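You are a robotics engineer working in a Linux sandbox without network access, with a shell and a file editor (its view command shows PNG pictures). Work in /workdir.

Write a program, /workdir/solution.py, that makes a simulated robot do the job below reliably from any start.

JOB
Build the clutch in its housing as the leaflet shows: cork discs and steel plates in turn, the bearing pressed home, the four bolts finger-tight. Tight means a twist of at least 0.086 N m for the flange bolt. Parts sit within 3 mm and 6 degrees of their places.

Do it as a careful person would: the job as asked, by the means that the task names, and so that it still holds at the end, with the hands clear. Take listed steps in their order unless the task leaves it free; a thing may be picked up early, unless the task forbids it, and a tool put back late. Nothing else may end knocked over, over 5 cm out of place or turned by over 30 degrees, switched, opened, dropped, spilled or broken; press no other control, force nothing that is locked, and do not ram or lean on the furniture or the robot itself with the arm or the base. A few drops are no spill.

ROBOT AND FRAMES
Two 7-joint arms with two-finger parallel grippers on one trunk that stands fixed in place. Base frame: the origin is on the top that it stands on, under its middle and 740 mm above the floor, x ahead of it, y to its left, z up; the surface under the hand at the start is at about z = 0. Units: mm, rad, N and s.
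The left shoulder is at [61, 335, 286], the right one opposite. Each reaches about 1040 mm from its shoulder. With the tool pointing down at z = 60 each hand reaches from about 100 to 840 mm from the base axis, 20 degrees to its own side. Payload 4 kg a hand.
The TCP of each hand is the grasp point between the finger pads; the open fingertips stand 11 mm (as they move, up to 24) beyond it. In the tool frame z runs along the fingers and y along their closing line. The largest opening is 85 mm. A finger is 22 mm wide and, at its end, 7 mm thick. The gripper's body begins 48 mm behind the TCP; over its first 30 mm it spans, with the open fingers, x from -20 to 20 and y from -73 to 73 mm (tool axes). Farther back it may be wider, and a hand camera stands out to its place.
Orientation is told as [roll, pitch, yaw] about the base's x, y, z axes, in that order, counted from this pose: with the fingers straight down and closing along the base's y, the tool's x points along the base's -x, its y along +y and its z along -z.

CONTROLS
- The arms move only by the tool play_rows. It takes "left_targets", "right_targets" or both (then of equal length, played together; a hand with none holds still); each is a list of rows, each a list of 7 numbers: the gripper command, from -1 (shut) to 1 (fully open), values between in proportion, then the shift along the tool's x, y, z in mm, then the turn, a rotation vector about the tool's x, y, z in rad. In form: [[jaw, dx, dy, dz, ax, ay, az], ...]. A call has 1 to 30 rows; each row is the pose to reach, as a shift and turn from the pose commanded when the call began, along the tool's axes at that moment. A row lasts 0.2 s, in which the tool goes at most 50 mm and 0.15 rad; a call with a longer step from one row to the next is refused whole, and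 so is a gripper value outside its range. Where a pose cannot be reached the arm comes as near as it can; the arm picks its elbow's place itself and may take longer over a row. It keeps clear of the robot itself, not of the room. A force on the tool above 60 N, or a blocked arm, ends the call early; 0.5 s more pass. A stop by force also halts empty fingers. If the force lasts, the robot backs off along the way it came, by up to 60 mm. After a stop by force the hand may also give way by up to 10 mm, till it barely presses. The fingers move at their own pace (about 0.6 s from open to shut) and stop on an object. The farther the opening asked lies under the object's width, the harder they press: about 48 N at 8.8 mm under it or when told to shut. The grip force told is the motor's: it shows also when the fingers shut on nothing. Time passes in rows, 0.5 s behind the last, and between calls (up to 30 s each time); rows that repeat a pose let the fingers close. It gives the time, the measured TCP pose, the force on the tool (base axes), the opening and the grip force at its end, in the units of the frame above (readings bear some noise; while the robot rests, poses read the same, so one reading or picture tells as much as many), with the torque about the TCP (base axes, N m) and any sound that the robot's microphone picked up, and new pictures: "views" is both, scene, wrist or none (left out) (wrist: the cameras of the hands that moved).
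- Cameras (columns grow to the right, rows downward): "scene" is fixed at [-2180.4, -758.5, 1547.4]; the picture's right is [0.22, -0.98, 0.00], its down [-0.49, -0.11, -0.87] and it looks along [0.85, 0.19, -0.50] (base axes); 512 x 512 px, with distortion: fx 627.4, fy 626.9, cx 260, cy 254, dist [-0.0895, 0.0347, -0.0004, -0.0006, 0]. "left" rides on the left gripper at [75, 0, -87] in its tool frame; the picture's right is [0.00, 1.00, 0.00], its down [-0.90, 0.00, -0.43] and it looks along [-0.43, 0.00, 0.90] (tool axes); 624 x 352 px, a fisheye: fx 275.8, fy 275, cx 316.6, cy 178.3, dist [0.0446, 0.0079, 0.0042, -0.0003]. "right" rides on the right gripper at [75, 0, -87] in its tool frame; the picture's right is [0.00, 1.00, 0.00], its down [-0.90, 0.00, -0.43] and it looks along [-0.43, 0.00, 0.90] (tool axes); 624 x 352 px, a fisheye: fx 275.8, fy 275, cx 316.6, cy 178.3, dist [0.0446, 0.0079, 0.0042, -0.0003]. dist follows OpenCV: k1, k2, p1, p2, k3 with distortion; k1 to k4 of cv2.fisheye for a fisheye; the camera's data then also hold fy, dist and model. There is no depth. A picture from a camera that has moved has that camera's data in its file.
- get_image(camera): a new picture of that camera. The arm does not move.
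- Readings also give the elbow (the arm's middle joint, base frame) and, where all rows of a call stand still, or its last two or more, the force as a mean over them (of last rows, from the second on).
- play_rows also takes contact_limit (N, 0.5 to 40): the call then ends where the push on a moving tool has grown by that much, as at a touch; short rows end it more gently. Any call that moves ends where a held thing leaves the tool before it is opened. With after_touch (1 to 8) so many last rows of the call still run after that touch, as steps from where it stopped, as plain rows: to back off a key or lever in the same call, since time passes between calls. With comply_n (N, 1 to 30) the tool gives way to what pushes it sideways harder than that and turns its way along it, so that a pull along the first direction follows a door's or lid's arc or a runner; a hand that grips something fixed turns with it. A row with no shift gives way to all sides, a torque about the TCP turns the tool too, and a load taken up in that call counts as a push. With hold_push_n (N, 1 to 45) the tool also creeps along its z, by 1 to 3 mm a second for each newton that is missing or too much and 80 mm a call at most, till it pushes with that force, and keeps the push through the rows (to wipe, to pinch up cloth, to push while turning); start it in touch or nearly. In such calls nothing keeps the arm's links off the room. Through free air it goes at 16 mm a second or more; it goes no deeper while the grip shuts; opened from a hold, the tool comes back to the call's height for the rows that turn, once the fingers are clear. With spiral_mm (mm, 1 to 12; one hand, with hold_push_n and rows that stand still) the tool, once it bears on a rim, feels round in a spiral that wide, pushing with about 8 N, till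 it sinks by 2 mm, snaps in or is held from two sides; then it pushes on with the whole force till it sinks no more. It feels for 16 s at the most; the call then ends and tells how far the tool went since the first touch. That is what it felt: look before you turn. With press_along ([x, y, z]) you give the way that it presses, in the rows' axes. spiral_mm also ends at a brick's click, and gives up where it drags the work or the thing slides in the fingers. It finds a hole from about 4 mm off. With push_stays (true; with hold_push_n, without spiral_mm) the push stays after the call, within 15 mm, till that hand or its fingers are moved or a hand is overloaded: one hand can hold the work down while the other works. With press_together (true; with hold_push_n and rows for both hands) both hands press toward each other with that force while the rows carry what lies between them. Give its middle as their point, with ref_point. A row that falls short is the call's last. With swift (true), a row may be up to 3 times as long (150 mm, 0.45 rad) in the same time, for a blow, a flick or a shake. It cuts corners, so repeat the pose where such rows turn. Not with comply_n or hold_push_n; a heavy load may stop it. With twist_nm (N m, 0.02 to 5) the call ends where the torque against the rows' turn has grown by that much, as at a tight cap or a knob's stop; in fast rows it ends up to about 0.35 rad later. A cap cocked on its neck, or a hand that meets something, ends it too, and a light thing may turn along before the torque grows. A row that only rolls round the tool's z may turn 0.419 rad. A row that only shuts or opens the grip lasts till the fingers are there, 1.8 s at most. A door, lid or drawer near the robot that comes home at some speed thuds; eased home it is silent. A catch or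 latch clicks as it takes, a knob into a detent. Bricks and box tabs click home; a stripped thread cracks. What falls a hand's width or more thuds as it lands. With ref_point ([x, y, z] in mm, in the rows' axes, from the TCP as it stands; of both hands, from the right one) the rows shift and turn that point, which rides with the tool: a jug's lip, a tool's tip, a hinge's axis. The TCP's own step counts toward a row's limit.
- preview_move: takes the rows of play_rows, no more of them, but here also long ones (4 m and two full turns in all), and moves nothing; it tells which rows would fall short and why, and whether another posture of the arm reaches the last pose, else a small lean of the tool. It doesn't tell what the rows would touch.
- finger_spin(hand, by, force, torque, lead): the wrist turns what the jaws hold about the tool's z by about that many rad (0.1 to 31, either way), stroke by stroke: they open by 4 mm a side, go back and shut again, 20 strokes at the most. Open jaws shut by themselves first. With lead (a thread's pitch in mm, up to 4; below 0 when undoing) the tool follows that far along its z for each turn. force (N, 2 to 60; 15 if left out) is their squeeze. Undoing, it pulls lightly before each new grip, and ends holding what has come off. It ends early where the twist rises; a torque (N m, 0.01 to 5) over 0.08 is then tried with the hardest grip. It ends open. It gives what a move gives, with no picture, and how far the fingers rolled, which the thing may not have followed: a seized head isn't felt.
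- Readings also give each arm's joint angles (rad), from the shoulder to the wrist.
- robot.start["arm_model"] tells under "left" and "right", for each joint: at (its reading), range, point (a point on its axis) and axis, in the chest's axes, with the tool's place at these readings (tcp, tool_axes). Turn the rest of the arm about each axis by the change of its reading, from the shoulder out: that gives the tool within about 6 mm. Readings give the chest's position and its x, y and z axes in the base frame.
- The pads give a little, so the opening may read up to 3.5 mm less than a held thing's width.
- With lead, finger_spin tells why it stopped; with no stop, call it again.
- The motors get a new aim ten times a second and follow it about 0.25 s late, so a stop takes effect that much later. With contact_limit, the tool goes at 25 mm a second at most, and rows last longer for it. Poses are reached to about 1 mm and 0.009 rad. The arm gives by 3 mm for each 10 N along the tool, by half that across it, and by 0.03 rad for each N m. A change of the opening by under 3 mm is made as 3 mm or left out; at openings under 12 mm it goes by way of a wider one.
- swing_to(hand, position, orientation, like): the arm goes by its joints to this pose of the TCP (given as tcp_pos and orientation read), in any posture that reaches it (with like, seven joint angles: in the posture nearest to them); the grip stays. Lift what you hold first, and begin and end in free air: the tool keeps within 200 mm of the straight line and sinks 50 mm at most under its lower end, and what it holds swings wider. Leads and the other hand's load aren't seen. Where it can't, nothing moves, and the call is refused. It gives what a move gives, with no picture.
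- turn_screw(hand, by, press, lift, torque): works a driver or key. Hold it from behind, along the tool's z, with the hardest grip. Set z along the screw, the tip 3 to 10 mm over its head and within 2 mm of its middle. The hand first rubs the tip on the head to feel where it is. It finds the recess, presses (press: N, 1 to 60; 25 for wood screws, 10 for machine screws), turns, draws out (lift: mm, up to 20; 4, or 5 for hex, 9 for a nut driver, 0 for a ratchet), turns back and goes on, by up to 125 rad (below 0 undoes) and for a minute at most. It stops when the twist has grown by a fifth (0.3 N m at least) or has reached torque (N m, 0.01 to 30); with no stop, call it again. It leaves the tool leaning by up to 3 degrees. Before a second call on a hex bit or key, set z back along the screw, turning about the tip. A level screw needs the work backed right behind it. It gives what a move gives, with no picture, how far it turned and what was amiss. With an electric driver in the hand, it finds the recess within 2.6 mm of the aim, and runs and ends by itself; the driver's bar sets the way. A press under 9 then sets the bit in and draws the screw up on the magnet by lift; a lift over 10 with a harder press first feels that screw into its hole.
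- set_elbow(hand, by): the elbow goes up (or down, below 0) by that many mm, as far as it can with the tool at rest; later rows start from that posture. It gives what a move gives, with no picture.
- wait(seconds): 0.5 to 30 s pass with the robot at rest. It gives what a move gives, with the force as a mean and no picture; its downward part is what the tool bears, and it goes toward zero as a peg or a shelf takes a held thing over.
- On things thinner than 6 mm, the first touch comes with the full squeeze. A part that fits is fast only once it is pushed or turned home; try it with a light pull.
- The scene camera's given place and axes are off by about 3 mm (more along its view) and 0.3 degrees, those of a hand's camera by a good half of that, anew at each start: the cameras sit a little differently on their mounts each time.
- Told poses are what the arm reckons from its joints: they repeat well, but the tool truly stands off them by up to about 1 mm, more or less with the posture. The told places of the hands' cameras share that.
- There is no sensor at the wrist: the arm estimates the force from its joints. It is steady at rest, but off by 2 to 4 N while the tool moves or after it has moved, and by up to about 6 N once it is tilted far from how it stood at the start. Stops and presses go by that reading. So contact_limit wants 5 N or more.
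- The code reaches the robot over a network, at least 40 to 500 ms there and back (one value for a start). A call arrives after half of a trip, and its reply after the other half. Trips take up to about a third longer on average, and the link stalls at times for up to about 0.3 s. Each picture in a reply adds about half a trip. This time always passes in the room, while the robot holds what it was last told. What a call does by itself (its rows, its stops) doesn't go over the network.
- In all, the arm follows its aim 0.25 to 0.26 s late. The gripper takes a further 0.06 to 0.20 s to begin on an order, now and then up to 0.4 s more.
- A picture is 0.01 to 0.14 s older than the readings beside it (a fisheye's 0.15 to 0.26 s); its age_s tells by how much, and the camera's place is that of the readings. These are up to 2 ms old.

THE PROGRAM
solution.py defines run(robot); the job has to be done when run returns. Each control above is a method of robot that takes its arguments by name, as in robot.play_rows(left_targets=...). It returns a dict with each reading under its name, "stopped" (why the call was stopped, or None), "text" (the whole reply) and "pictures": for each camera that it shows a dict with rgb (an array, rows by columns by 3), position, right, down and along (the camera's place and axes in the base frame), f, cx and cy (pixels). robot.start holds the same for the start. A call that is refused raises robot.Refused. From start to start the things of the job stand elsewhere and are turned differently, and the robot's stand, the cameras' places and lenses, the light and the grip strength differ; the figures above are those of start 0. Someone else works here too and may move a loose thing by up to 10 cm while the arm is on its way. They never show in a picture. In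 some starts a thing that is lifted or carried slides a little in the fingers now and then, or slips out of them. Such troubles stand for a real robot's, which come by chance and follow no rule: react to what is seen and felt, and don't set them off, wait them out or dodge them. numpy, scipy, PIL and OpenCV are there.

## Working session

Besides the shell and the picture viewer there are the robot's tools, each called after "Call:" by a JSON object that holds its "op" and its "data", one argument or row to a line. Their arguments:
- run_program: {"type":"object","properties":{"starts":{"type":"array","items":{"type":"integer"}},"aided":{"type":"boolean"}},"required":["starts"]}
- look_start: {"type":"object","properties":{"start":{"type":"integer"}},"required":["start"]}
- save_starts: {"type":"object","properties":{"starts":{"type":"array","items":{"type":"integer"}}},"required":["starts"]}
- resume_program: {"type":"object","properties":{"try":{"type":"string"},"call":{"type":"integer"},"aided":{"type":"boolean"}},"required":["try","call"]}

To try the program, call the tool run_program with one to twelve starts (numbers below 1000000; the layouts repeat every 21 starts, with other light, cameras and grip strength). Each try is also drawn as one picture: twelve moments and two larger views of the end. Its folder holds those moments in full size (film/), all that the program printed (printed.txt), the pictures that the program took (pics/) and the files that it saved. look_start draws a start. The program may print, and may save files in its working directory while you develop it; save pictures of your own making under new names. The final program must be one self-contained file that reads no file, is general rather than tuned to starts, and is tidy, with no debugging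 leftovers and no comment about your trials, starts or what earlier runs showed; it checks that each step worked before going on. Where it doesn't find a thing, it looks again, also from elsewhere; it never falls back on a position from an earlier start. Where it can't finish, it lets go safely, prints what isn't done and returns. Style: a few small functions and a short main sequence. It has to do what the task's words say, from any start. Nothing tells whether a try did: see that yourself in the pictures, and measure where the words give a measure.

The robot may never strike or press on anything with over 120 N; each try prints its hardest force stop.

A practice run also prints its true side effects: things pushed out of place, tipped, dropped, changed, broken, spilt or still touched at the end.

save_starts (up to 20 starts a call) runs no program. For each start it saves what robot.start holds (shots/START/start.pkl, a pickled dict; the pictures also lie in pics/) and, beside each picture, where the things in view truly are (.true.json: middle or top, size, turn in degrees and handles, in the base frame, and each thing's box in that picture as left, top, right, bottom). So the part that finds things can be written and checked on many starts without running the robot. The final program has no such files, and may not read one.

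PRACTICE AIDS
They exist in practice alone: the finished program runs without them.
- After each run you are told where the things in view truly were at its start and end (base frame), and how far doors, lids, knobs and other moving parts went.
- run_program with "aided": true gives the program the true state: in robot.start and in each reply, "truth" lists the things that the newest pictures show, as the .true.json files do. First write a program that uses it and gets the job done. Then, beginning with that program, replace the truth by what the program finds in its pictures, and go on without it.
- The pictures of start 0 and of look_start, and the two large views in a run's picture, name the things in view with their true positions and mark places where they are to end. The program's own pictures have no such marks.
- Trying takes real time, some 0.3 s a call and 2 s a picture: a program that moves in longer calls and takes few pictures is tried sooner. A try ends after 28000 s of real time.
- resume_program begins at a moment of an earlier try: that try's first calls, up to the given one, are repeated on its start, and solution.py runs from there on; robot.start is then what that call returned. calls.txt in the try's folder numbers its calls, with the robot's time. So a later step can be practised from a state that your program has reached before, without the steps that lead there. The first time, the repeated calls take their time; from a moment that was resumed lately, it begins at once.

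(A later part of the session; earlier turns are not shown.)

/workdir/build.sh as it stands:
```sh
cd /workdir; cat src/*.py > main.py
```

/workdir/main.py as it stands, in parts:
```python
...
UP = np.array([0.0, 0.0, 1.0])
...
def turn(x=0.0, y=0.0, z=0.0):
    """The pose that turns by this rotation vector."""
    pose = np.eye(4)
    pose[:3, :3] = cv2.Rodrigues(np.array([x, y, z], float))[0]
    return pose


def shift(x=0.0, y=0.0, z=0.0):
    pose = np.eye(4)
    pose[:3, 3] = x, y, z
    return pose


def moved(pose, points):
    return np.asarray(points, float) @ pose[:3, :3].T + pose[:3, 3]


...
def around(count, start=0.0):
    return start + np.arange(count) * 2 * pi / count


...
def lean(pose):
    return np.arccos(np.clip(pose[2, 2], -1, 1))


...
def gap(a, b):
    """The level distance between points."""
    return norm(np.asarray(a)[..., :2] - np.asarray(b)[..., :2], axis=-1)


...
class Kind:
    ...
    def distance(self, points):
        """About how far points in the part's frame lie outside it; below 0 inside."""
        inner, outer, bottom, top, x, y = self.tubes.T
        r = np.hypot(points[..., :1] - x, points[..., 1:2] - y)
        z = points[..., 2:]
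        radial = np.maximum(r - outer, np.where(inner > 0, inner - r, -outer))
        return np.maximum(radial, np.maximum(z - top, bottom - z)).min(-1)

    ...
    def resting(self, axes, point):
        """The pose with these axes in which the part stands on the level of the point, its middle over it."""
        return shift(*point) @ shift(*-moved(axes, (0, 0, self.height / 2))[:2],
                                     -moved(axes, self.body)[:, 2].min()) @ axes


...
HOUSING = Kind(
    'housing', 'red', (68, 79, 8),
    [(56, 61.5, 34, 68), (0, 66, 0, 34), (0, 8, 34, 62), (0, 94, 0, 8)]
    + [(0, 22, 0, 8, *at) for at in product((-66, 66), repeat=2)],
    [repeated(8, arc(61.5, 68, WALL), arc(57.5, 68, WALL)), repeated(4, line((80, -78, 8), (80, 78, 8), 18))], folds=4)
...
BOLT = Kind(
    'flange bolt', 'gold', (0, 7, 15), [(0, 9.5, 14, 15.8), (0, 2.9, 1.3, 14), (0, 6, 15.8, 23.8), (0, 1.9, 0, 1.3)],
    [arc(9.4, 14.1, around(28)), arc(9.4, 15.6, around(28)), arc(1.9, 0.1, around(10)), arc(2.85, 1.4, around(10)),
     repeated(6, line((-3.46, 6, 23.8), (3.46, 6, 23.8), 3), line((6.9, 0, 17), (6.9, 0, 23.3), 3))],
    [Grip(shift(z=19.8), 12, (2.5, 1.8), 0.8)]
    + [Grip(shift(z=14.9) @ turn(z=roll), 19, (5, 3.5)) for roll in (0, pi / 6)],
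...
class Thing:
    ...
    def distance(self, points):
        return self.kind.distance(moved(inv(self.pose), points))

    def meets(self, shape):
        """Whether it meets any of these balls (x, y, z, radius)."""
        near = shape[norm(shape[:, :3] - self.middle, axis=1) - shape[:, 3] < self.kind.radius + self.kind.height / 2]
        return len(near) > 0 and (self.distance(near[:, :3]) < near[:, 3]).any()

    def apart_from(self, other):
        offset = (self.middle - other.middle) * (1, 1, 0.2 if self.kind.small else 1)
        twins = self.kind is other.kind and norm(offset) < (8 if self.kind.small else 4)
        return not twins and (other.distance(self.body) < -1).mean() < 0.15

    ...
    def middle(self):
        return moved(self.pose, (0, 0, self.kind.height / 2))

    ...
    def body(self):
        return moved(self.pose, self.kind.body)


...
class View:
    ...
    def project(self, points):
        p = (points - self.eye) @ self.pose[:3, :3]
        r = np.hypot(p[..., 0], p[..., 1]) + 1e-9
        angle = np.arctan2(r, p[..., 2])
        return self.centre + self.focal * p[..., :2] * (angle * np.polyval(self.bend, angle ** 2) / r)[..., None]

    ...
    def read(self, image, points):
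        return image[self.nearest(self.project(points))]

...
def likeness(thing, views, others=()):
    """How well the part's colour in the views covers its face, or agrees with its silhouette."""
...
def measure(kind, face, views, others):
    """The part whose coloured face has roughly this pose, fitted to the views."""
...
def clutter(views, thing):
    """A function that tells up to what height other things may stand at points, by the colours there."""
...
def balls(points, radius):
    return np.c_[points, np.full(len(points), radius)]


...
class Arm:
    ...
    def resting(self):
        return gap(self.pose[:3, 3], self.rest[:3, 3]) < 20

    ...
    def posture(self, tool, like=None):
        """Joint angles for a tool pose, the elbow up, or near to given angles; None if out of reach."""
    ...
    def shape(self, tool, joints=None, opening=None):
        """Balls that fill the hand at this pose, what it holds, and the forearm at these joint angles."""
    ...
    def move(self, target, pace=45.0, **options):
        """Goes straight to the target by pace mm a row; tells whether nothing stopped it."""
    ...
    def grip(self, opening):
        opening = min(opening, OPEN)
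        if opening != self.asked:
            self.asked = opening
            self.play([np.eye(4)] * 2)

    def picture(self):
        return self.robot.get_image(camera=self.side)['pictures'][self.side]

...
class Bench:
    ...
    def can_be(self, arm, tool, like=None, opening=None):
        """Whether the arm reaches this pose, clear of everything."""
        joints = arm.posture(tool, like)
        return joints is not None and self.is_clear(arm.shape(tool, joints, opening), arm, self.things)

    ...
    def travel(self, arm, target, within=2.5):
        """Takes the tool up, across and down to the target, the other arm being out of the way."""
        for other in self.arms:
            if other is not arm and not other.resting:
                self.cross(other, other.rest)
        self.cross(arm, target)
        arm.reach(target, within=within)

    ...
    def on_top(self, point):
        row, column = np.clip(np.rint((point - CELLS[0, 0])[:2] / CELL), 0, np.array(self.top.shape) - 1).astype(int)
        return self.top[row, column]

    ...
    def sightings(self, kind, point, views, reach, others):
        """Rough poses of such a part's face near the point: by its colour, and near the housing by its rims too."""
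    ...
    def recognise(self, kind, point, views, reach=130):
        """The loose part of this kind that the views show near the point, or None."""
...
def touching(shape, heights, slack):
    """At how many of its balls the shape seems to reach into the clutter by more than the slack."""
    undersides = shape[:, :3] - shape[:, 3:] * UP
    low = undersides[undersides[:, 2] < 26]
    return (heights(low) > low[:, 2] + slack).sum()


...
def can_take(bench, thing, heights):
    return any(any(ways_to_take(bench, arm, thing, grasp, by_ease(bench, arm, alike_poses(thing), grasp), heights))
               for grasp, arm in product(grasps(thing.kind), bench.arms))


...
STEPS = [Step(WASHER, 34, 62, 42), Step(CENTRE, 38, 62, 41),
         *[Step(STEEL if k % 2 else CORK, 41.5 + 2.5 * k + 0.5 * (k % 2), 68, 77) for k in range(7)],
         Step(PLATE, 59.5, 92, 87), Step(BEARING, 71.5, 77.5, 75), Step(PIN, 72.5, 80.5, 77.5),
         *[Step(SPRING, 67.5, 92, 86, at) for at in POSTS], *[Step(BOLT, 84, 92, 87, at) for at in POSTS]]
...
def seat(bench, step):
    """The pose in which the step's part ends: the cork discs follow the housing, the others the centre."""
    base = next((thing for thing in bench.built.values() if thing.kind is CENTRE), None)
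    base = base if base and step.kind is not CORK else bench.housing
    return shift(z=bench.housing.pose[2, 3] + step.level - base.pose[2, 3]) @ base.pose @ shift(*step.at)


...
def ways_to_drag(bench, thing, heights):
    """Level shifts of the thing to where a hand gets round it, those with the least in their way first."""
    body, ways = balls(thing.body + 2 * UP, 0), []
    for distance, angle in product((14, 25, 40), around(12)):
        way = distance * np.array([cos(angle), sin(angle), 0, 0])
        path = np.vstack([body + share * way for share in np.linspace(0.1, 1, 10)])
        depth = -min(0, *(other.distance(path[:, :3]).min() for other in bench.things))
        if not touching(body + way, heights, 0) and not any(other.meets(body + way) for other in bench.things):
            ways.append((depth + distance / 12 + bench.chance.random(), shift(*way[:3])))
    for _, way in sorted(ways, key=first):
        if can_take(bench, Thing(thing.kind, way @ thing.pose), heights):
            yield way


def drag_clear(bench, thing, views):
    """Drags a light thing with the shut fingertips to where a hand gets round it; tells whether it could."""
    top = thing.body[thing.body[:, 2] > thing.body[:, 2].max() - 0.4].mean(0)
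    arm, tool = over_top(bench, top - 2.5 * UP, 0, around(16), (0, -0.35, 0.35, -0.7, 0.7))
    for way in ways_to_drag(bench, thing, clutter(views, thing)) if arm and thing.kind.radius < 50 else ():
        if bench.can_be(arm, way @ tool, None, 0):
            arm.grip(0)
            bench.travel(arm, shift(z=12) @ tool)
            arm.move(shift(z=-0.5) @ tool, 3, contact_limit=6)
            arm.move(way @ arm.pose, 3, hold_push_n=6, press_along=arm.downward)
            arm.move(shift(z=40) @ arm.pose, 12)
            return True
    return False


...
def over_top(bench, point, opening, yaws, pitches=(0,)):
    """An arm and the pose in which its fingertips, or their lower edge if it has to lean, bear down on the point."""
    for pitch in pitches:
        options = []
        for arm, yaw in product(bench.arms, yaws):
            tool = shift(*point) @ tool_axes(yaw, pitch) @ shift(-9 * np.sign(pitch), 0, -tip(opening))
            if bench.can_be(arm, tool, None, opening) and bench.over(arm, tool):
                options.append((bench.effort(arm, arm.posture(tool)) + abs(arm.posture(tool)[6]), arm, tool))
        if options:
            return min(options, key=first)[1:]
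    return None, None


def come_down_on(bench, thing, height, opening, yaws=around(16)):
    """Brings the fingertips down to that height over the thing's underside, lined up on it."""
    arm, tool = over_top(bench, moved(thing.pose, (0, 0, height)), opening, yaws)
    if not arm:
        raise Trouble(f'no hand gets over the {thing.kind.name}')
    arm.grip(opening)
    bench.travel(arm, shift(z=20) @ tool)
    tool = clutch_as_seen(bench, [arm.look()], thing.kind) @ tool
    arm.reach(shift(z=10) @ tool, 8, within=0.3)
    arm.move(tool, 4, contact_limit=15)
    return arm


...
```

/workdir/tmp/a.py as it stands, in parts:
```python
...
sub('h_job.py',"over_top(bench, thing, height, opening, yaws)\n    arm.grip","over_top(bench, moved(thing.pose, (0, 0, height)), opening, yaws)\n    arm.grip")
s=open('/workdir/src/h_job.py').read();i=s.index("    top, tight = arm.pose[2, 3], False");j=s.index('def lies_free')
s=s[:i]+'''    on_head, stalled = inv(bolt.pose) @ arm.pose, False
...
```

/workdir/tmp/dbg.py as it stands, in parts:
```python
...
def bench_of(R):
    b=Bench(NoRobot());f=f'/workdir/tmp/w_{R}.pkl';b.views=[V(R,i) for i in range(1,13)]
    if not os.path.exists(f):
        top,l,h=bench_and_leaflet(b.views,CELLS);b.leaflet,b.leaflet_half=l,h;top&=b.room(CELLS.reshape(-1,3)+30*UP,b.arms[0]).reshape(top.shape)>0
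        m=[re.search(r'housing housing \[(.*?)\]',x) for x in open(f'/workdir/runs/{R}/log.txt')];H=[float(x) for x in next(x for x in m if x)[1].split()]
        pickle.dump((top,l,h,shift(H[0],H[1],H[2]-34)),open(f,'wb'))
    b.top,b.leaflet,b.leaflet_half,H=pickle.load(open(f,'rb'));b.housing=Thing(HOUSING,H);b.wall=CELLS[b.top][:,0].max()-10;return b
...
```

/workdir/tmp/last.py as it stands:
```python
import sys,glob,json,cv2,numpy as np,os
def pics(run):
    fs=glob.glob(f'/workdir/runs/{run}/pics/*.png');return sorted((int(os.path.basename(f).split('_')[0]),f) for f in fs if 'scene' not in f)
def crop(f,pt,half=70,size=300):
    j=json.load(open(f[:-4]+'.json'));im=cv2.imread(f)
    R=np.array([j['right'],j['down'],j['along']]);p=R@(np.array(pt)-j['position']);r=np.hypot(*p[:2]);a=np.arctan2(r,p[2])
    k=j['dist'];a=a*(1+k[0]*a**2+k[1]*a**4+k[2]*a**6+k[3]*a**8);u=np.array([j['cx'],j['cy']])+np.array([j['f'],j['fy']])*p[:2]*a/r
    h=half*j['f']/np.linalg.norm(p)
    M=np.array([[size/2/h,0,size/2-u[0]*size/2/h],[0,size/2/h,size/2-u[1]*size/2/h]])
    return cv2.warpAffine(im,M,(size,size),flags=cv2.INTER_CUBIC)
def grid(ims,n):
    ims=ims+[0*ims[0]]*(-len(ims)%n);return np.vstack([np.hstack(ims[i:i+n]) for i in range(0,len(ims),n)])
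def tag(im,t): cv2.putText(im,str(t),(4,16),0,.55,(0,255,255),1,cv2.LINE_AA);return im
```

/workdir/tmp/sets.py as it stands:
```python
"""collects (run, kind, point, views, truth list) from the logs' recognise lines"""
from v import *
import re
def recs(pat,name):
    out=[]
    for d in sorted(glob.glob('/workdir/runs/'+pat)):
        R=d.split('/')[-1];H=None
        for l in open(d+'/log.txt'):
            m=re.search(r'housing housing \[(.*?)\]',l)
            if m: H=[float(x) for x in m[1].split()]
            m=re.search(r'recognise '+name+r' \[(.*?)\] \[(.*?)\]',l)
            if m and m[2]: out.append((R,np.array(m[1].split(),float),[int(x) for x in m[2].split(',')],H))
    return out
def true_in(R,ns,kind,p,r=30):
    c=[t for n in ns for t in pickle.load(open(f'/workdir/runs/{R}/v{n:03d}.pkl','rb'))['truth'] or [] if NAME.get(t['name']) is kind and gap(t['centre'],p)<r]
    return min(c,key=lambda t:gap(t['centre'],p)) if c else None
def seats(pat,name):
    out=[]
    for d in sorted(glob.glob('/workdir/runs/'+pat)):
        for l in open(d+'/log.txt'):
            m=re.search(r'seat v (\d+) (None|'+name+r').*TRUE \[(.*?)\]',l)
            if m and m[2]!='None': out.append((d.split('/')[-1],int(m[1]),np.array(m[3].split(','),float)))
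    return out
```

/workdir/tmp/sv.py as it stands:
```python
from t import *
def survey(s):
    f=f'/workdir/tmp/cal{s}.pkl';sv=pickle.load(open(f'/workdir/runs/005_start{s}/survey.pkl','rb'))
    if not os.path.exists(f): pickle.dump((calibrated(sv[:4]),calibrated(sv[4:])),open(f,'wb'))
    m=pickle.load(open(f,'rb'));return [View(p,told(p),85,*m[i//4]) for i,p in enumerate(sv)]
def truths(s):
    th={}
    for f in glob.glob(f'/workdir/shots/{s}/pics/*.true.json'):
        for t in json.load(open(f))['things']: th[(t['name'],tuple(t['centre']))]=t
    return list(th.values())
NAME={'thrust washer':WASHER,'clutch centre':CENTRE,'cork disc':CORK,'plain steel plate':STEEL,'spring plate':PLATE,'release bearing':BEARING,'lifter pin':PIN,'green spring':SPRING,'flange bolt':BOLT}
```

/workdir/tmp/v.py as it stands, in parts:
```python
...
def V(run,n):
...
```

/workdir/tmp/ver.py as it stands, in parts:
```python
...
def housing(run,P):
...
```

```bash
cd /workdir; grep -n "HOUSING\|housing\.\(body\|kind\)" main.py; cd tmp; cat t.py | head; cat > q3.py <<'E'
from dbg import *
R='036_start379';b=bench_of(R);b.housing=Thing(HOUSING,shift(275.9,0.4,0.2)@turn(z=radians(90.8)))
def test():
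  for ns in ((259,260,261),(280,281,282),(311,312,313),(338,339,340)):
    vs=[V(R,n) for n in ns];p=np.array([262.,-92,19])
    for face in b.sightings(BOLT,p,vs,130,b.things):
        if gap(face[:3,3],p)<30:
            t=measure(BOLT,face,vs,b.things);print(ns,face[:3,3].round(),b.on_top(face[:3,3]),t.middle.round(1),round(np.degrees(lean(t.pose))),round(t.score,2),round(likeness(t,vs,b.things),2),t.apart_from(b.housing),can_take(b,t,clutter(vs,t)))
test()
T=[(56, 61.5, 34, 68,0,0), (0, 66, 0, 34,0,0), (0, 8, 34, 62,0,0), (0, 85, 0, 8,0,0)]+[(0,r,0,8,*at) for r,d in((39,45),(17,68)) for at in product((-d,d),repeat=2)]
HOUSING.tubes=np.array(T,float);print();test()
E
timeout 500 python3 q3.py
```

```text
218:HOUSING = Kind(
578:    return [tilt @ turn(z=yaw) for yaw in yaws for tilt in (TILTS[:1] if kind is HOUSING else TILTS)]
1052:        for _, point in spots(HOUSING, self.views, CELLS, [8]):
1055:                housing = measure(HOUSING, shift(*point), views, [])
import sys;sys.path.insert(0,'/workdir')
from main import *
import pickle,glob,os,json,time
np.set_printoptions(precision=2,suppress=True,linewidth=200)
def L(d,k): return pickle.load(open(f'{d}/{k}.pkl','rb'))['pic']
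def told(p):
    T=np.eye(4);T[:3]=np.array([p[k] for k in ('right','down','along','position')]).T;T[:3,:3]=Rotation.from_matrix(T[:3,:3]).as_matrix();return T@inv(MOUNT)
def save(n,im): cv2.imwrite(n,np.ascontiguousarray(np.clip(im,0,255).astype('u1')[...,::-1]))
def grid(ims,n):
    ims=list(ims)
(259, 260, 261) [260. -90.  11.] True [257.6 -87.7   7.5] 63 0.68 0.75 False False
(280, 281, 282) [260. -92.  11.] True [257.8 -87.8   7.5] 62 0.66 0.77 False False
(311, 312, 313) [260. -90.  11.] True [257.9 -87.5   7.5] 63 0.66 0.75 False False
(311, 312, 313) [276. -96.  35.] True [271.4 -94.8  28.2] 62 0.32 0.41 True True
(338, 339, 340) [260. -90.  11.] True [258.  -87.4   7.5] 63 0.65 0.71 False False
(338, 339, 340) [276. -84.  35.] True [269.5 -84.   27.7] 62 0.34 0.34 True True

(259, 260, 261) [260. -90.  11.] True [257.5 -87.8   7.5] 63 0.68 0.75 True False
(280, 281, 282) [260. -92.  11.] True [257.6 -88.1   7.5] 63 0.67 0.77 True False
(311, 312, 313) [260. -90.  11.] True [257.6 -87.9   7.5] 63 0.7 0.77 True False
(311, 312, 313) [276. -96.  35.] True [271.4 -94.8  28.2] 62 0.32 0.41 True True
(338, 339, 340) [260. -90.  11.] True [257.6 -87.8   7.5] 62 0.66 0.72 True False
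(338, 339, 340) [276. -84.  35.] True [269.5 -84.   27.7] 62 0.34 0.34 True True
```

```bash
cd /workdir; python3 - <<'E'
p='src/b_parts.py';s=open(p).read()
old="""    [(56, 61.5, 34, 68), (0, 66, 0, 34), (0, 8, 34, 62), (0, 94, 0, 8)]
    + [(0, 22, 0, 8, *at) for at in product((-66, 66), repeat=2)],"""
new="""    [(56, 61.5, 34, 68), (0, 66, 0, 34), (0, 8, 34, 62), (0, 85, 0, 8)]
    + [(0, radius, 0, 8, *at) for radius, out in ((39, 45), (17, 68)) for at in product((-out, out), repeat=2)],"""
assert old in s;open(p,'w').write(s.replace(old,new))
E
sh build.sh; grep -n "\.radius" main.py; ./lg '036_start380' 4540 4800 '' 40; ./lg '036_start380' 0 4800 'housing|seat v.*bolt' 8
```

```text
163:        self.radius, self.height = self.tubes[:, 1].max(), self.tubes[:, 3].max()
164:        self.small = self.radius < 12
276:        near = shape[norm(shape[:, :3] - self.middle, axis=1) - shape[:, 3] < self.kind.radius + self.kind.height / 2]
547:        if all(gap(point, other) > min(1.6 * kind.radius, 40) for _, other in found):
1080:                gap(point, other.middle) > min(other.kind.radius, 70) for other in others)][:6]
1085:        steps = np.arange(-reach - kind.radius, reach + kind.radius, CELL)
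1346:    if arm.load.kind.radius > 50:
1383:    if arm.load.kind.radius > 50:
1389:    bench.put_aside.append((thing.middle, thing.kind.radius))
1396:    goals = [seat(bench, step) @ turn(z=angle) for angle in around(step.kind.folds if step.kind.radius > 50 else 16)]
1403:    for rest, spot in product([rest for rest in kind.rests if lean(rest) < 3], bench.free_spots(kind.radius)):
1444:    for way in ways_to_drag(bench, thing, clutter(views, thing)) if arm and thing.kind.radius < 50 else ():
1460:        near = kind is not thing.kind and bench.recognise(kind, thing.middle, views, thing.kind.radius + 30)
1475:    start = hanging.pose[2, 3] + kind.face[2] + kind.radius * sin(lean(hanging.pose)) + 2
[4547] DROP bolt [265.9 -313.9 108.1] lean 0.2 yaw 88.5 s0.00
[4548] TROUBLE in build_in dropped on purpose
[4548] PRINT Trying again: dropped on purpose
[4548] FREE right False bolt [266.1 -313.8 108.3] lean 0.3 yaw 88.6 s0.00
[4548] let go at bolt [266.1 -313.8 108.3] lean 0.3 yaw 88.6 s0.00 F [0. -0.9 2.5]
[4551] === build bolt 84 built 10 cpu 816
[4580] clutch v 333 [0.2 -0.2 -0.7] [-0. 0. 0.8]
[4580] seat v 333 None 0.2s
[4580] NOT HOME
[4595] recognise bolt [266. -314. 70.] [334, 335, 336] bolt [257.3 -302.5 78.8] lean 112.0 yaw -87.4 s0.48 14.9s
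[4595] plan None 15.1s
[4595] set aside bolt [257.3 -302.5 78.8] lean 112.0 yaw -87.4 s0.48
[4595] DRAG False bolt [257.3 -302.5 78.8] lean 112.0 yaw -87.4 s0.48
[4595] TROUBLE in build_in no grasp was found for the bolt
[4595] PRINT Trying again: no grasp was found for the bolt
[4626] === build bolt 84 built 10 cpu 879
[4634] clutch v 338 [0. -0.2 -0.6] [-0. -0. 0.3]
[4634] seat v 338 None 0.2s
[4634] NOT HOME
[4650] recognise bolt [276. -206. 19.] [339, 340, 341] None 5.7s
[4675] recognise bolt [416. 144. 19.] [342, 343, 344] None 15.4s
[4707] recognise bolt [414. 118. 19.] [345, 346, 347] None 10.8s
[4731] recognise bolt [257. -302. 79.] [348, 349, 350] bolt [256.9 -302.1 78.8] lean 112.0 yaw -84.7 s0.58 14.1s
[4731] plan None 15.7s
[4731] set aside bolt [256.9 -302.1 78.8] lean 112.0 yaw -84.7 s0.58
[4731] DRAG False bolt [256.9 -302.1 78.8] lean 112.0 yaw -84.7 s0.58
[4731] TROUBLE in build_in no grasp was found for the bolt
[4731] PRINT Trying again: no grasp was found for the bolt
[4731] === build bolt 84 built 10 cpu 976
[4769] clutch v 352 [0.1 -0.6 -0.7] [-0.1 -0. 0.5]
[4769] seat v 352 None 0.2s
[4769] NOT HOME
[4783] recognise bolt [257. -302. 79.] [353, 354, 355] bolt [256.9 -302.2 78.8] lean 112.0 yaw -87.1 s0.49 15.2s
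[4783] plan None 16.6s
[4783] set aside bolt [256.9 -302.2 78.8] lean 112.0 yaw -87.1 s0.49
[4783] DRAG False bolt [256.9 -302.2 78.8] lean 112.0 yaw -87.1 s0.49
[4783] TROUBLE in build_in no grasp was found for the bolt
[4783] PRINT Trying again: no grasp was found for the bolt
[4783] === build bolt 84 built 10 cpu 1042
[90] housing housing [276.2 -299.9 34.1] lean 0.0 yaw 89.7 s0.73
[3602] seat v 290 bolt [258.9 -283.1 94.8] lean 0.1 yaw 90.9 s0.90 0.2s
[4069] seat v 308 bolt [292.7 -317.5 94.3] lean 0.2 yaw 88.4 s0.85 0.2s
```

```bash
cd /workdir/tmp; cat > q2.py <<'E'
from v import *
from last import grid,tag
R='036_start380';ims=[]
for n in (334,335,336,348,349,350):
    v=V(R,n);u=v.project(np.array([[257.,-302,79]]))[0];im=np.clip(v.picture['rgb'],0,255).astype(np.uint8)[...,::-1]
    A=np.array([[3,0,200-3*u[0]],[0,3,200-3*u[1]]],float);ims.append(tag(cv2.warpAffine(np.ascontiguousarray(im),A,(400,400),flags=cv2.INTER_CUBIC),n))
cv2.imwrite('a.png',grid(ims,3))
E
python3 q2.py; cd ..; grep -n "def can_be" -A14 main.py;  grep -n "def is_clear" -A14 main.py; grep -n "def grasps" -A26 main.py; grep -n "def shape" -A16 main.py; grep -n "def hand_balls" -A22 main.py
```

```text
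959:    def can_be(self, arm, tool, like=None, opening=None):
960-        """Whether the arm reaches this pose, clear of everything."""
961-        joints = arm.posture(tool, like)
962-        return joints is not None and self.is_clear(arm.shape(tool, joints, opening), arm, self.things)
963-
964-    def can_swing(self, arm, start, end, spare=0):
965-        shapes = (arm.shape(arm.links(joints)[2], joints, 50) + (0, 0, 0, spare)
966-                  for joints in np.linspace(start, end, 14)[1:-1])
967-        return all(lowest(shape) > 112 and self.is_clear(shape, arm, []) for shape in shapes)
968-
969-    def over(self, arm, tool, spare=3):
970-        """The pose over this one from which the arm swings clear to its middle posture, or None."""
971-        goal = arm.posture(tool)
972-        for height in (130, 210, 310) if goal is not None else ():
973-            above = arm.raised(tool, height + spare)
955:    def is_clear(self, shape, arm, things):
956-        low = shape[shape[:, 2] - shape[:, 3] < 115]
957-        return (self.room(shape[:, :3], arm) > shape[:, 3]).all() and not any(thing.meets(low) for thing in things)
958-
959-    def can_be(self, arm, tool, like=None, opening=None):
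960-        """Whether the arm reaches this pose, clear of everything."""
961-        joints = arm.posture(tool, like)
962-        return joints is not None and self.is_clear(arm.shape(tool, joints, opening), arm, self.things)
963-
964-    def can_swing(self, arm, start, end, spare=0):
965-        shapes = (arm.shape(arm.links(joints)[2], joints, 50) + (0, 0, 0, spare)
966-                  for joints in np.linspace(start, end, 14)[1:-1])
967-        return all(lowest(shape) > 112 and self.is_clear(shape, arm, []) for shape in shapes)
968-
969-    def over(self, arm, tool, spare=3):
1165:def grasps(kind):
1166-    """The ways in which the pads can hold a part without the hand touching it elsewhere."""
1167-    found = []
1168-    for grip in kind.grips:
1169-        hand = hand_balls(round(grip.width))
1170-        for pitch, offset, (rank, depth) in product(radians(grip.pitches), grip.offsets, enumerate(grip.depths)):
1171-            tool = grip.frame @ turn(y=-pitch) @ DOWN @ shift(-offset, 0, depth - tip(grip.width))
1172-            body = moved(inv(tool), kind.body)
1173-            wider = body[abs(body[:, 1]) > grip.width / 2 + 0.8]
1174-            if (finger_distance(wider, grip.width) > 0.5).all() and (
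1175-                    kind.distance(moved(tool, hand[:, :3])) > hand[:, 3] - 1.2).all():
1176-                found.append(Grasp(tool, grip.width, grip.cost + 0.03 * abs(offset) + 0.2 * rank))
1177-    return found
1178-
1179-
1180-def awkwardness(tool):
1181-    """A cost of leaning the tool, the more with its camera underneath."""
1182-    return 0.6 * np.arccos(np.clip(-tool[..., 2, 2], -1, 1)) + np.maximum(0, -tool[..., 2, 0])
1183-
1184-
1185-def by_ease(bench, arm, poses, grasp, lift=0):
1186-    """Those poses of the part at which the arm can hold it so, as (cost, pose, joint angles), the easiest first."""
1187-    tools, hand = poses @ grasp.tool, hand_balls(round(grasp.width))
1188-    over_bench = (tools[:, 2, :3] @ hand[:, :3].T - hand[:, 3]).min(1) + tools[:, 2, 3] + lift > -1
1189-    postures = [(pose, arm.posture(pose @ grasp.tool)) for pose in poses[over_bench & (tools[:, 2, 2] < 0.05)]]
1190-    return sorted(((awkwardness(pose @ grasp.tool) + bench.effort(arm, joints), pose, joints)
1191-                   for pose, joints in postures if joints is not None), key=first)
836:    def shape(self, tool, joints=None, opening=None):
837-        """Balls that fill the hand at this pose, what it holds, and the forearm at these joint angles."""
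838-        parts = [hand_balls(round(self.opening if opening is None else opening))]
839-        if self.load:
840-            parts.append(balls(self.load.body[::3], 1.5))
841-        shape = np.vstack(parts)
842-        shape[:, :3] = moved(tool, shape[:, :3])
843-        return shape if joints is None else np.vstack([shape, self.forearm(joints)])
844-
845-    def forearm(self, joints):
846-        return balls(np.linspace(*self.links(joints)[:2, :3, 3], 7), 55)
847-
848-    def raised(self, tool, height):
849-        """The tool pose, lifted until no part of the hand or its load is under that height."""
850-        return shift(z=max(0, height - lowest(self.shape(tool, None, 10)))) @ tool
851-
852-    def call(self, control, **arguments):
755:def hand_balls(opening):
756-    """Balls (x, y, z, radius) in the tool's frame that fill the fingers, the gripper and its camera."""
757-    end, knuckles = tip(opening), 62 + opening / 8
758-    fingers = [balls(block((-half, side * opening / 2, end - start), (half, side * (opening / 2 + thick), end - stop),
759-                           4.5 if stop < 40 else 12), 0.5 if stop < 40 else 3)
760-               for (half, thick, start, stop), side in product(FINGER, (-1, 1))]
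761-    return np.vstack([*fingers, balls(block((-20, -knuckles, -95), (20, knuckles, -55), 18), 4),
762-                      balls(block((-45, -25, -125), (95, 25, -80), 18), 9),
763-                      balls(block((0, 0, -WRIST), (0, 0, -120), 30)[::4], 48)])
764-
765-
766-class Arm:
767-    """One arm with its gripper and camera."""
768-
769-    def __init__(self, robot, side):
770-        self.robot, self.side, self.reply = robot, side, robot.start
771-        self.sign = 1 if side == 'left' else -1
772-        self.mirror = np.diag([1.0, self.sign, 1.0, 1.0])
773-        self.rest = shift(60, self.sign * 660, 330) @ tool_axes(-self.sign * pi / 2)
774-        self.middle = self.posture(shift(380, self.sign * 330, 330) @ tool_axes(pi))
775-        self.asked = OPEN
776-        self.optics = None   # the camera's true mount, and the bench's colour in it
777-        self.load = None     # the thing that the fingers took, in the tool's frame
```

View /workdir/tmp/a.png

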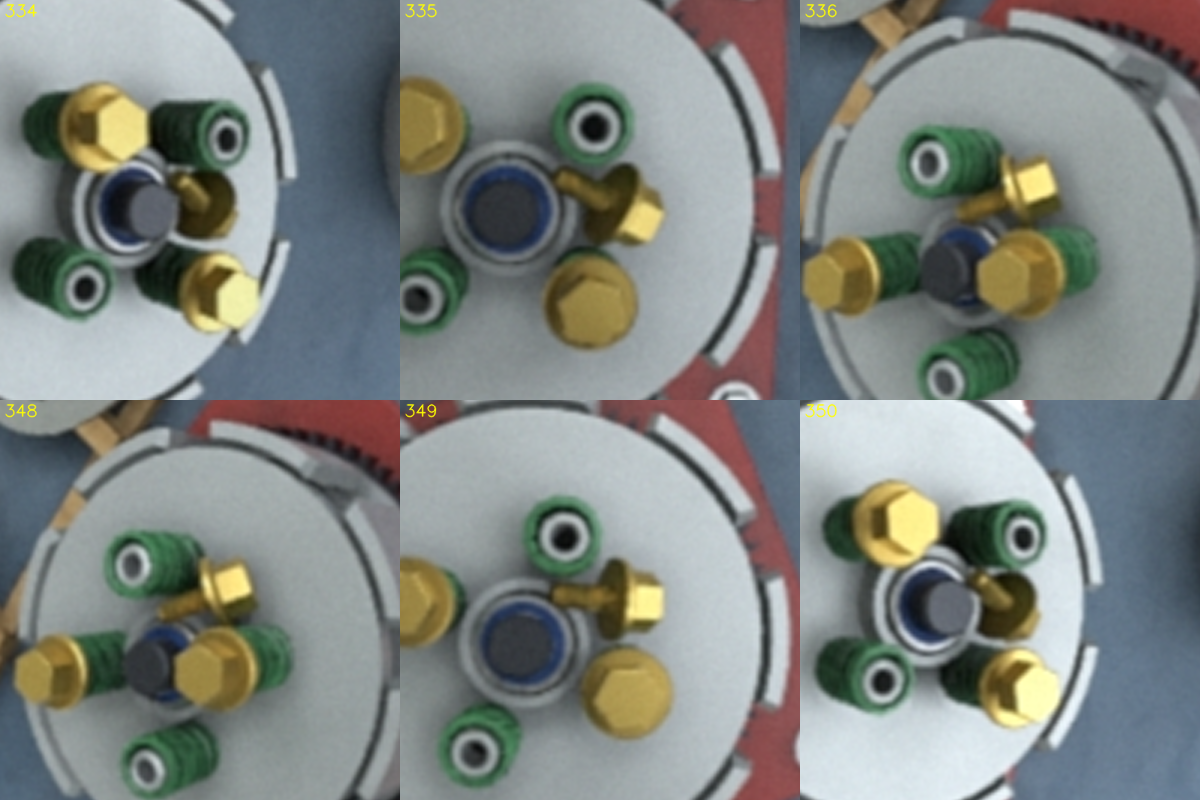

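```bash
cd /workdir/tmp; cat > q4.py <<'E'
from dbg import *
R='036_start380';b=bench_of(R);b.housing=Thing(HOUSING,shift(276.2,-299.9,0.1)@turn(z=radians(89.7)))
for s in STEPS[1:2]+STEPS[9:16]: b.built[s]=Thing(s.kind,seat(b,s))
for s in STEPS[16:18]: b.built[s]=Thing(s.kind,shift(z=-6)@seat(b,s))
print([(t.kind.name,t.middle.round()) for t in b.things])
vs=[V(R,n) for n in (348,349,350)]
t=b.recognise(BOLT,np.array([257.,-302,79]),vs);print(t.middle,np.degrees(lean(t.pose)))
top = t.body[t.body[:, 2] > t.body[:, 2].max() - 0.4].mean(0);print(top)
for pitch in (0,-.35,.35,-.7,.7):
    for dz in (2.5,0):
        arm,tool=over_top(b,top-dz*UP,0,around(16),(pitch,));print(pitch,dz,arm and arm.side)
h=clutter(vs,t);t0=time.time()
for w in ways_to_drag(b,t,h): print(w[:3,3].round(),time.time()-t0)
for d in (14,20,25,30,40):
    T=Thing(BOLT,shift(-d,0)@t.pose);body=balls(T.body+2*UP,0);print(d,touching(body,h,0),[o.kind.name for o in b.things if o.meets(body)],can_take(b,T,h))
E
timeout 550 python3 q4.py
```

```text
[('housing', array([ 276., -300.,   34.])), ('clutch centre', array([ 276., -300.,   65.])), ('spring plate', array([ 276., -300.,   69.])), ('bearing', array([ 276., -300.,   76.])), ('lifter pin', array([ 276., -300.,   81.])), ('spring', array([ 259., -283.,   80.])), ('spring', array([ 293., -317.,   80.])), ('spring', array([ 259., -317.,   80.])), ('spring', array([ 293., -283.,   80.])), ('flange bolt', array([ 259., -283.,   90.])), ('flange bolt', array([ 293., -317.,   90.]))]
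[ 256.55 -301.99   78.77] 112.00075450037241
[ 251.75 -299.35   86.72]
0 2.5 None
0 0 None
-0.35 2.5 left
-0.35 0 left
0.35 2.5 right
0.35 0 right
-0.7 2.5 None
-0.7 0 None
0.7 2.5 None
0.7 0 right
[-25.   0.   0.] 48.42332863807678
[-22.  12.   0.] 52.80914354324341
[-35.  20.   0.] 56.71418857574463
[-40.   0.   0.] 57.159714460372925
[-22. -12.   0.] 61.44544172286987
[-20.  35.   0.] 66.70803737640381
[-35. -20.   0.] 67.02306604385376
[-13. -22.   0.] 71.73341488838196
[-20. -35.   0.] 72.04376697540283
[ 0. 40.  0.] 77.80531549453735
[ 20. -35.   0.] 86.1352891921997
[ -0. -40.   0.] 93.39329123497009
[20. 35.  0.] 109.12334823608398
14 0 [] False
20 0 [] True
25 0 [] True
30 0 [] True
40 0 [] True
```

```bash
cd /workdir; cp main.py old/main_036.py; grep -ln "def over_top\|def drag_clear" src/*; python3 - <<'E'
p='src/h_job.py';s=open(p).read()
def rep(a,b):
    global s
    assert a in s,a
    s=s.replace(a,b)
rep('''    """An arm and the pose in which its fingertips, or their lower edge if it has to lean, bear down on the point."""
    for pitch in pitches:''','''    """Arms and poses, the easiest first, in which the fingertips, or their lower edge, bear down on the point."""
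    for pitch in pitches:''')
rep('''        if options:
            return min(options, key=first)[1:]
    return None, None
''','''        yield from (option[1:] for option in sorted(options, key=first))
''')
rep('''    arm, tool = over_top(bench, moved(thing.pose, (0, 0, height)), opening, yaws)
''','''    arm, tool = next(over_top(bench, moved(thing.pose, (0, 0, height)), opening, yaws), (None, None))
''')
rep('''    arm, tool = over_top(bench, top - 2.5 * UP, 0, around(16), (0, -0.35, 0.35, -0.7, 0.7))
    for way in ways_to_drag(bench, thing, clutter(views, thing)) if arm and thing.kind.radius < 50 else ():
        if bench.can_be(arm, way @ tool, None, 0):
            arm.grip(0)
            bench.travel(arm, shift(z=12) @ tool)
            arm.move(shift(z=-0.5) @ tool, 3, contact_limit=6)
            arm.move(way @ arm.pose, 3, hold_push_n=6, press_along=arm.downward)
            arm.move(shift(z=40) @ arm.pose, 12)
            return True
    return False
''','''    presses = list(over_top(bench, top - 2.5 * UP, 0, around(16), (0, -0.35, 0.35, -0.7, 0.7)))
    for way in ways_to_drag(bench, thing, clutter(views, thing)) if presses and thing.kind.radius < 50 else ():
        for arm, tool in presses:
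            if all(bench.can_be(arm, shift(*share * way) @ tool, None, 0) for share in (1, 0.6, 0.3)):
                arm.grip(0)
                bench.travel(arm, shift(z=12) @ tool)
                arm.move(shift(z=-0.5) @ tool, 3, contact_limit=6)
                arm.move(shift(*way) @ arm.pose, 3, hold_push_n=6, press_along=arm.downward)
                arm.move(shift(z=40) @ arm.pose, 12)
                return True
    return False
''')
rep("bench.chance.random(), shift(*way[:3])))","bench.chance.random(), way[:3]))")
rep("Thing(thing.kind, way @ thing.pose), heights):\n            yield way","Thing(thing.kind, shift(*way) @ thing.pose), heights):\n            yield way")
open(p,'w').write(s)
E
sh build.sh; cd tmp; cat > q4.py <<'E'
from dbg import *
R='036_start380';b=bench_of(R);b.housing=Thing(HOUSING,shift(276.2,-299.9,0.1)@turn(z=radians(89.7)))
for s in STEPS[1:2]+STEPS[9:16]: b.built[s]=Thing(s.kind,seat(b,s))
for s in STEPS[16:18]: b.built[s]=Thing(s.kind,shift(z=-6)@seat(b,s))
vs=[V(R,n) for n in (348,349,350)]
t=b.recognise(BOLT,np.array([257.,-302,79]),vs);print(t.middle,np.degrees(lean(t.pose)))
top = t.body[t.body[:, 2] > t.body[:, 2].max() - 0.4].mean(0);print(top);t0=time.time()
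P=list(over_top(b, top - 2.5 * UP, 0, around(16), (0, -0.35, 0.35, -0.7, 0.7)));print(time.time()-t0)
for arm,tool in P:
    print(arm.side,tool[:3,2].round(2),tool[:3,1].round(2))
    for w in ((-25,0,0),(-22,12,0),(-40,0,0)):
        print('   ',w,[(arm.posture(shift(*s*np.array(w))@tool) is not None,[o.kind.name for o in b.things if o.meets(arm.shape(shift(*s*np.array(w))@tool,None,0))]) for s in (.3,.6,1)])
E
timeout 550 python3 q4.py
```

```text
src/h_job.py
[ 256.55 -301.99   78.77] 112.00075450037241
[ 251.75 -299.35   86.72]
0.1583871841430664
left [-0.24 -0.24 -0.94] [-0.71  0.71  0.  ]
    (-25, 0, 0) [(True, []), (True, []), (True, [])]
    (-22, 12, 0) [(True, []), (True, []), (True, [])]
    (-40, 0, 0) [(True, []), (True, []), (True, [])]
right [-0.24 -0.24 -0.94] [ 0.71 -0.71  0.  ]
    (-25, 0, 0) [(True, []), (True, []), (True, [])]
    (-22, 12, 0) [(True, []), (True, []), (True, [])]
    (-40, 0, 0) [(True, []), (True, []), (True, [])]
left [-0.24 -0.24 -0.94] [ 0.71 -0.71  0.  ]
    (-25, 0, 0) [(True, []), (True, []), (True, [])]
    (-22, 12, 0) [(True, []), (True, []), (True, [])]
    (-40, 0, 0) [(True, []), (True, []), (True, [])]
```

```bash
cd /workdir/tmp; cat > q5.py <<'E'
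from dbg import *
R='036_start380';b=bench_of(R);b.housing=Thing(HOUSING,shift(276.2,-299.9,0.1)@turn(z=radians(89.7)))
rng=np.random.default_rng(0);res=[]
def tops(t):
    body=t.body;out=[body[body[:,2]>body[:,2].max()-.4].mean(0)]
    for p in body[np.argsort(-body[:,2])]:
        if p[2]>out[0][2]-6 and all(gap(p,q)>4 for q in out): out.append(p)
    return out
while len(res)<70:
    b.built={}
    for s in STEPS[1:2]+STEPS[9:16]: b.built[s]=Thing(s.kind,seat(b,s))
    nb=rng.integers(0,4)
    for s in STEPS[16:16+nb]: b.built[s]=Thing(s.kind,shift(z=-6)@seat(b,s))
    for _ in range(3000):
        k=rng.integers(4);r,a=rng.uniform(15,33),rng.uniform(0,7)
        t=Thing(BOLT,BOLT.resting(turn(z=rng.uniform(0,7))@BOLT.rests[k],b.housing.middle*(1,1,0)+(r*cos(a),r*sin(a),67.7)))
        if min(o.distance(t.body).min() for o in b.things)>-.3: break
    else: continue
    T=tops(t);row=[k,nb,round(r)]
    def ok(p,yaws,pitches):
        out=np.array([cos(a),sin(a),0])*25
        return any(all(b.can_be(arm,shift(*s*out)@tool,None,0) for s in (1,.6,.3)) for arm,tool in over_top(b,p,0,yaws,pitches))
    P=(0,-.35,.35,-.7,.7)
    row+=[ok(T[0]-2.5*UP,around(16),P),ok(T[0]-2.5*UP,around(32),(0,-.2,.2,-.35,.35,-.5,.5,-.7,.7)),ok(T[0]-1*UP,around(16),P),any(ok(p-2.5*UP,around(16),P) for p in T)]
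    res.append(row)
    if not row[3]: print(row,flush=True)
print(np.mean(res,0))
E
timeout 570 python3 q5.py
```

```text
[np.int64(1), np.int64(3), 27, False, False, False, True]
[np.int64(2), np.int64(3), 28, False, True, True, True]
[np.int64(2), np.int64(1), 27, False, True, False, True]
[np.int64(2), np.int64(1), 29, False, True, False, True]
[np.int64(1), np.int64(1), 30, False, True, True, True]
[np.int64(2), np.int64(1), 30, False, True, False, True]
[np.int64(1), np.int64(3), 31, False, True, True, True]
[np.int64(1), np.int64(3), 28, False, False, True, True]
[ 1.66  1.46 28.93  0.89  0.97  0.94  1.  ]
```

```bash
cd /workdir; python3 - <<'E'
p='src/h_job.py';s=open(p).read()
a='''    presses = list(over_top(bench, top - 2.5 * UP, 0, around(16), (0, -0.35, 0.35, -0.7, 0.7)))
'''
b='''    pitches = sorted(np.linspace(-0.7, 0.7, 9), key=abs)
    presses = list(islice(over_top(bench, top - 2.5 * UP, 0, around(32), pitches), 40))
'''
assert a in s;open(p,'w').write(s.replace(a,b))
E
python3 -c "
import numpy as np;print(sorted(np.linspace(-0.7, 0.7, 9), key=abs))"
sh build.sh; awk 'length>120' main.py; grep -n "def drag_clear" -A20 main.py; cd tmp; timeout 500 python3 smoke.py | tail -3
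```

```text
[np.float64(0.0), np.float64(-0.17500000000000004), np.float64(0.17500000000000004), np.float64(0.34999999999999987), np.float64(-0.35), np.float64(-0.5249999999999999), np.float64(0.5249999999999999), np.float64(-0.7), np.float64(0.7)]
1440:def drag_clear(bench, thing, views):
1441-    """Drags a light thing with the shut fingertips to where a hand gets round it; tells whether it could."""
1442-    top = thing.body[thing.body[:, 2] > thing.body[:, 2].max() - 0.4].mean(0)
1443-    pitches = sorted(np.linspace(-0.7, 0.7, 9), key=abs)
1444-    presses = list(islice(over_top(bench, top - 2.5 * UP, 0, around(32), pitches), 40))
1445-    for way in ways_to_drag(bench, thing, clutter(views, thing)) if presses and thing.kind.radius < 50 else ():
1446-        for arm, tool in presses:
1447-            if all(bench.can_be(arm, shift(*share * way) @ tool, None, 0) for share in (1, 0.6, 0.3)):
1448-                arm.grip(0)
1449-                bench.travel(arm, shift(z=12) @ tool)
1450-                arm.move(shift(z=-0.5) @ tool, 3, contact_limit=6)
1451-                arm.move(shift(*way) @ arm.pose, 3, hold_push_n=6, press_along=arm.downward)
1452-                arm.move(shift(z=40) @ arm.pose, 12)
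1453-                return True
1454-    return False
1455-
1456-
1457-def make_way(bench, step, thing, views):
1458-    """Moves a thing that cannot go to its seat from where it lies, or a small one that lies in the fingers' way."""
1459-    if set_aside(bench, step, thing, views):
1460-        return
The clutch is built.
```

```bash
cd /workdir; cp main.py old/main_037.py; cp main.py solution.py; python3 -m pyflakes solution.py 2>&1 | head; wc -l solution.py
```

```text
python3.13: No module named pyflakes
1648 solution.py
```

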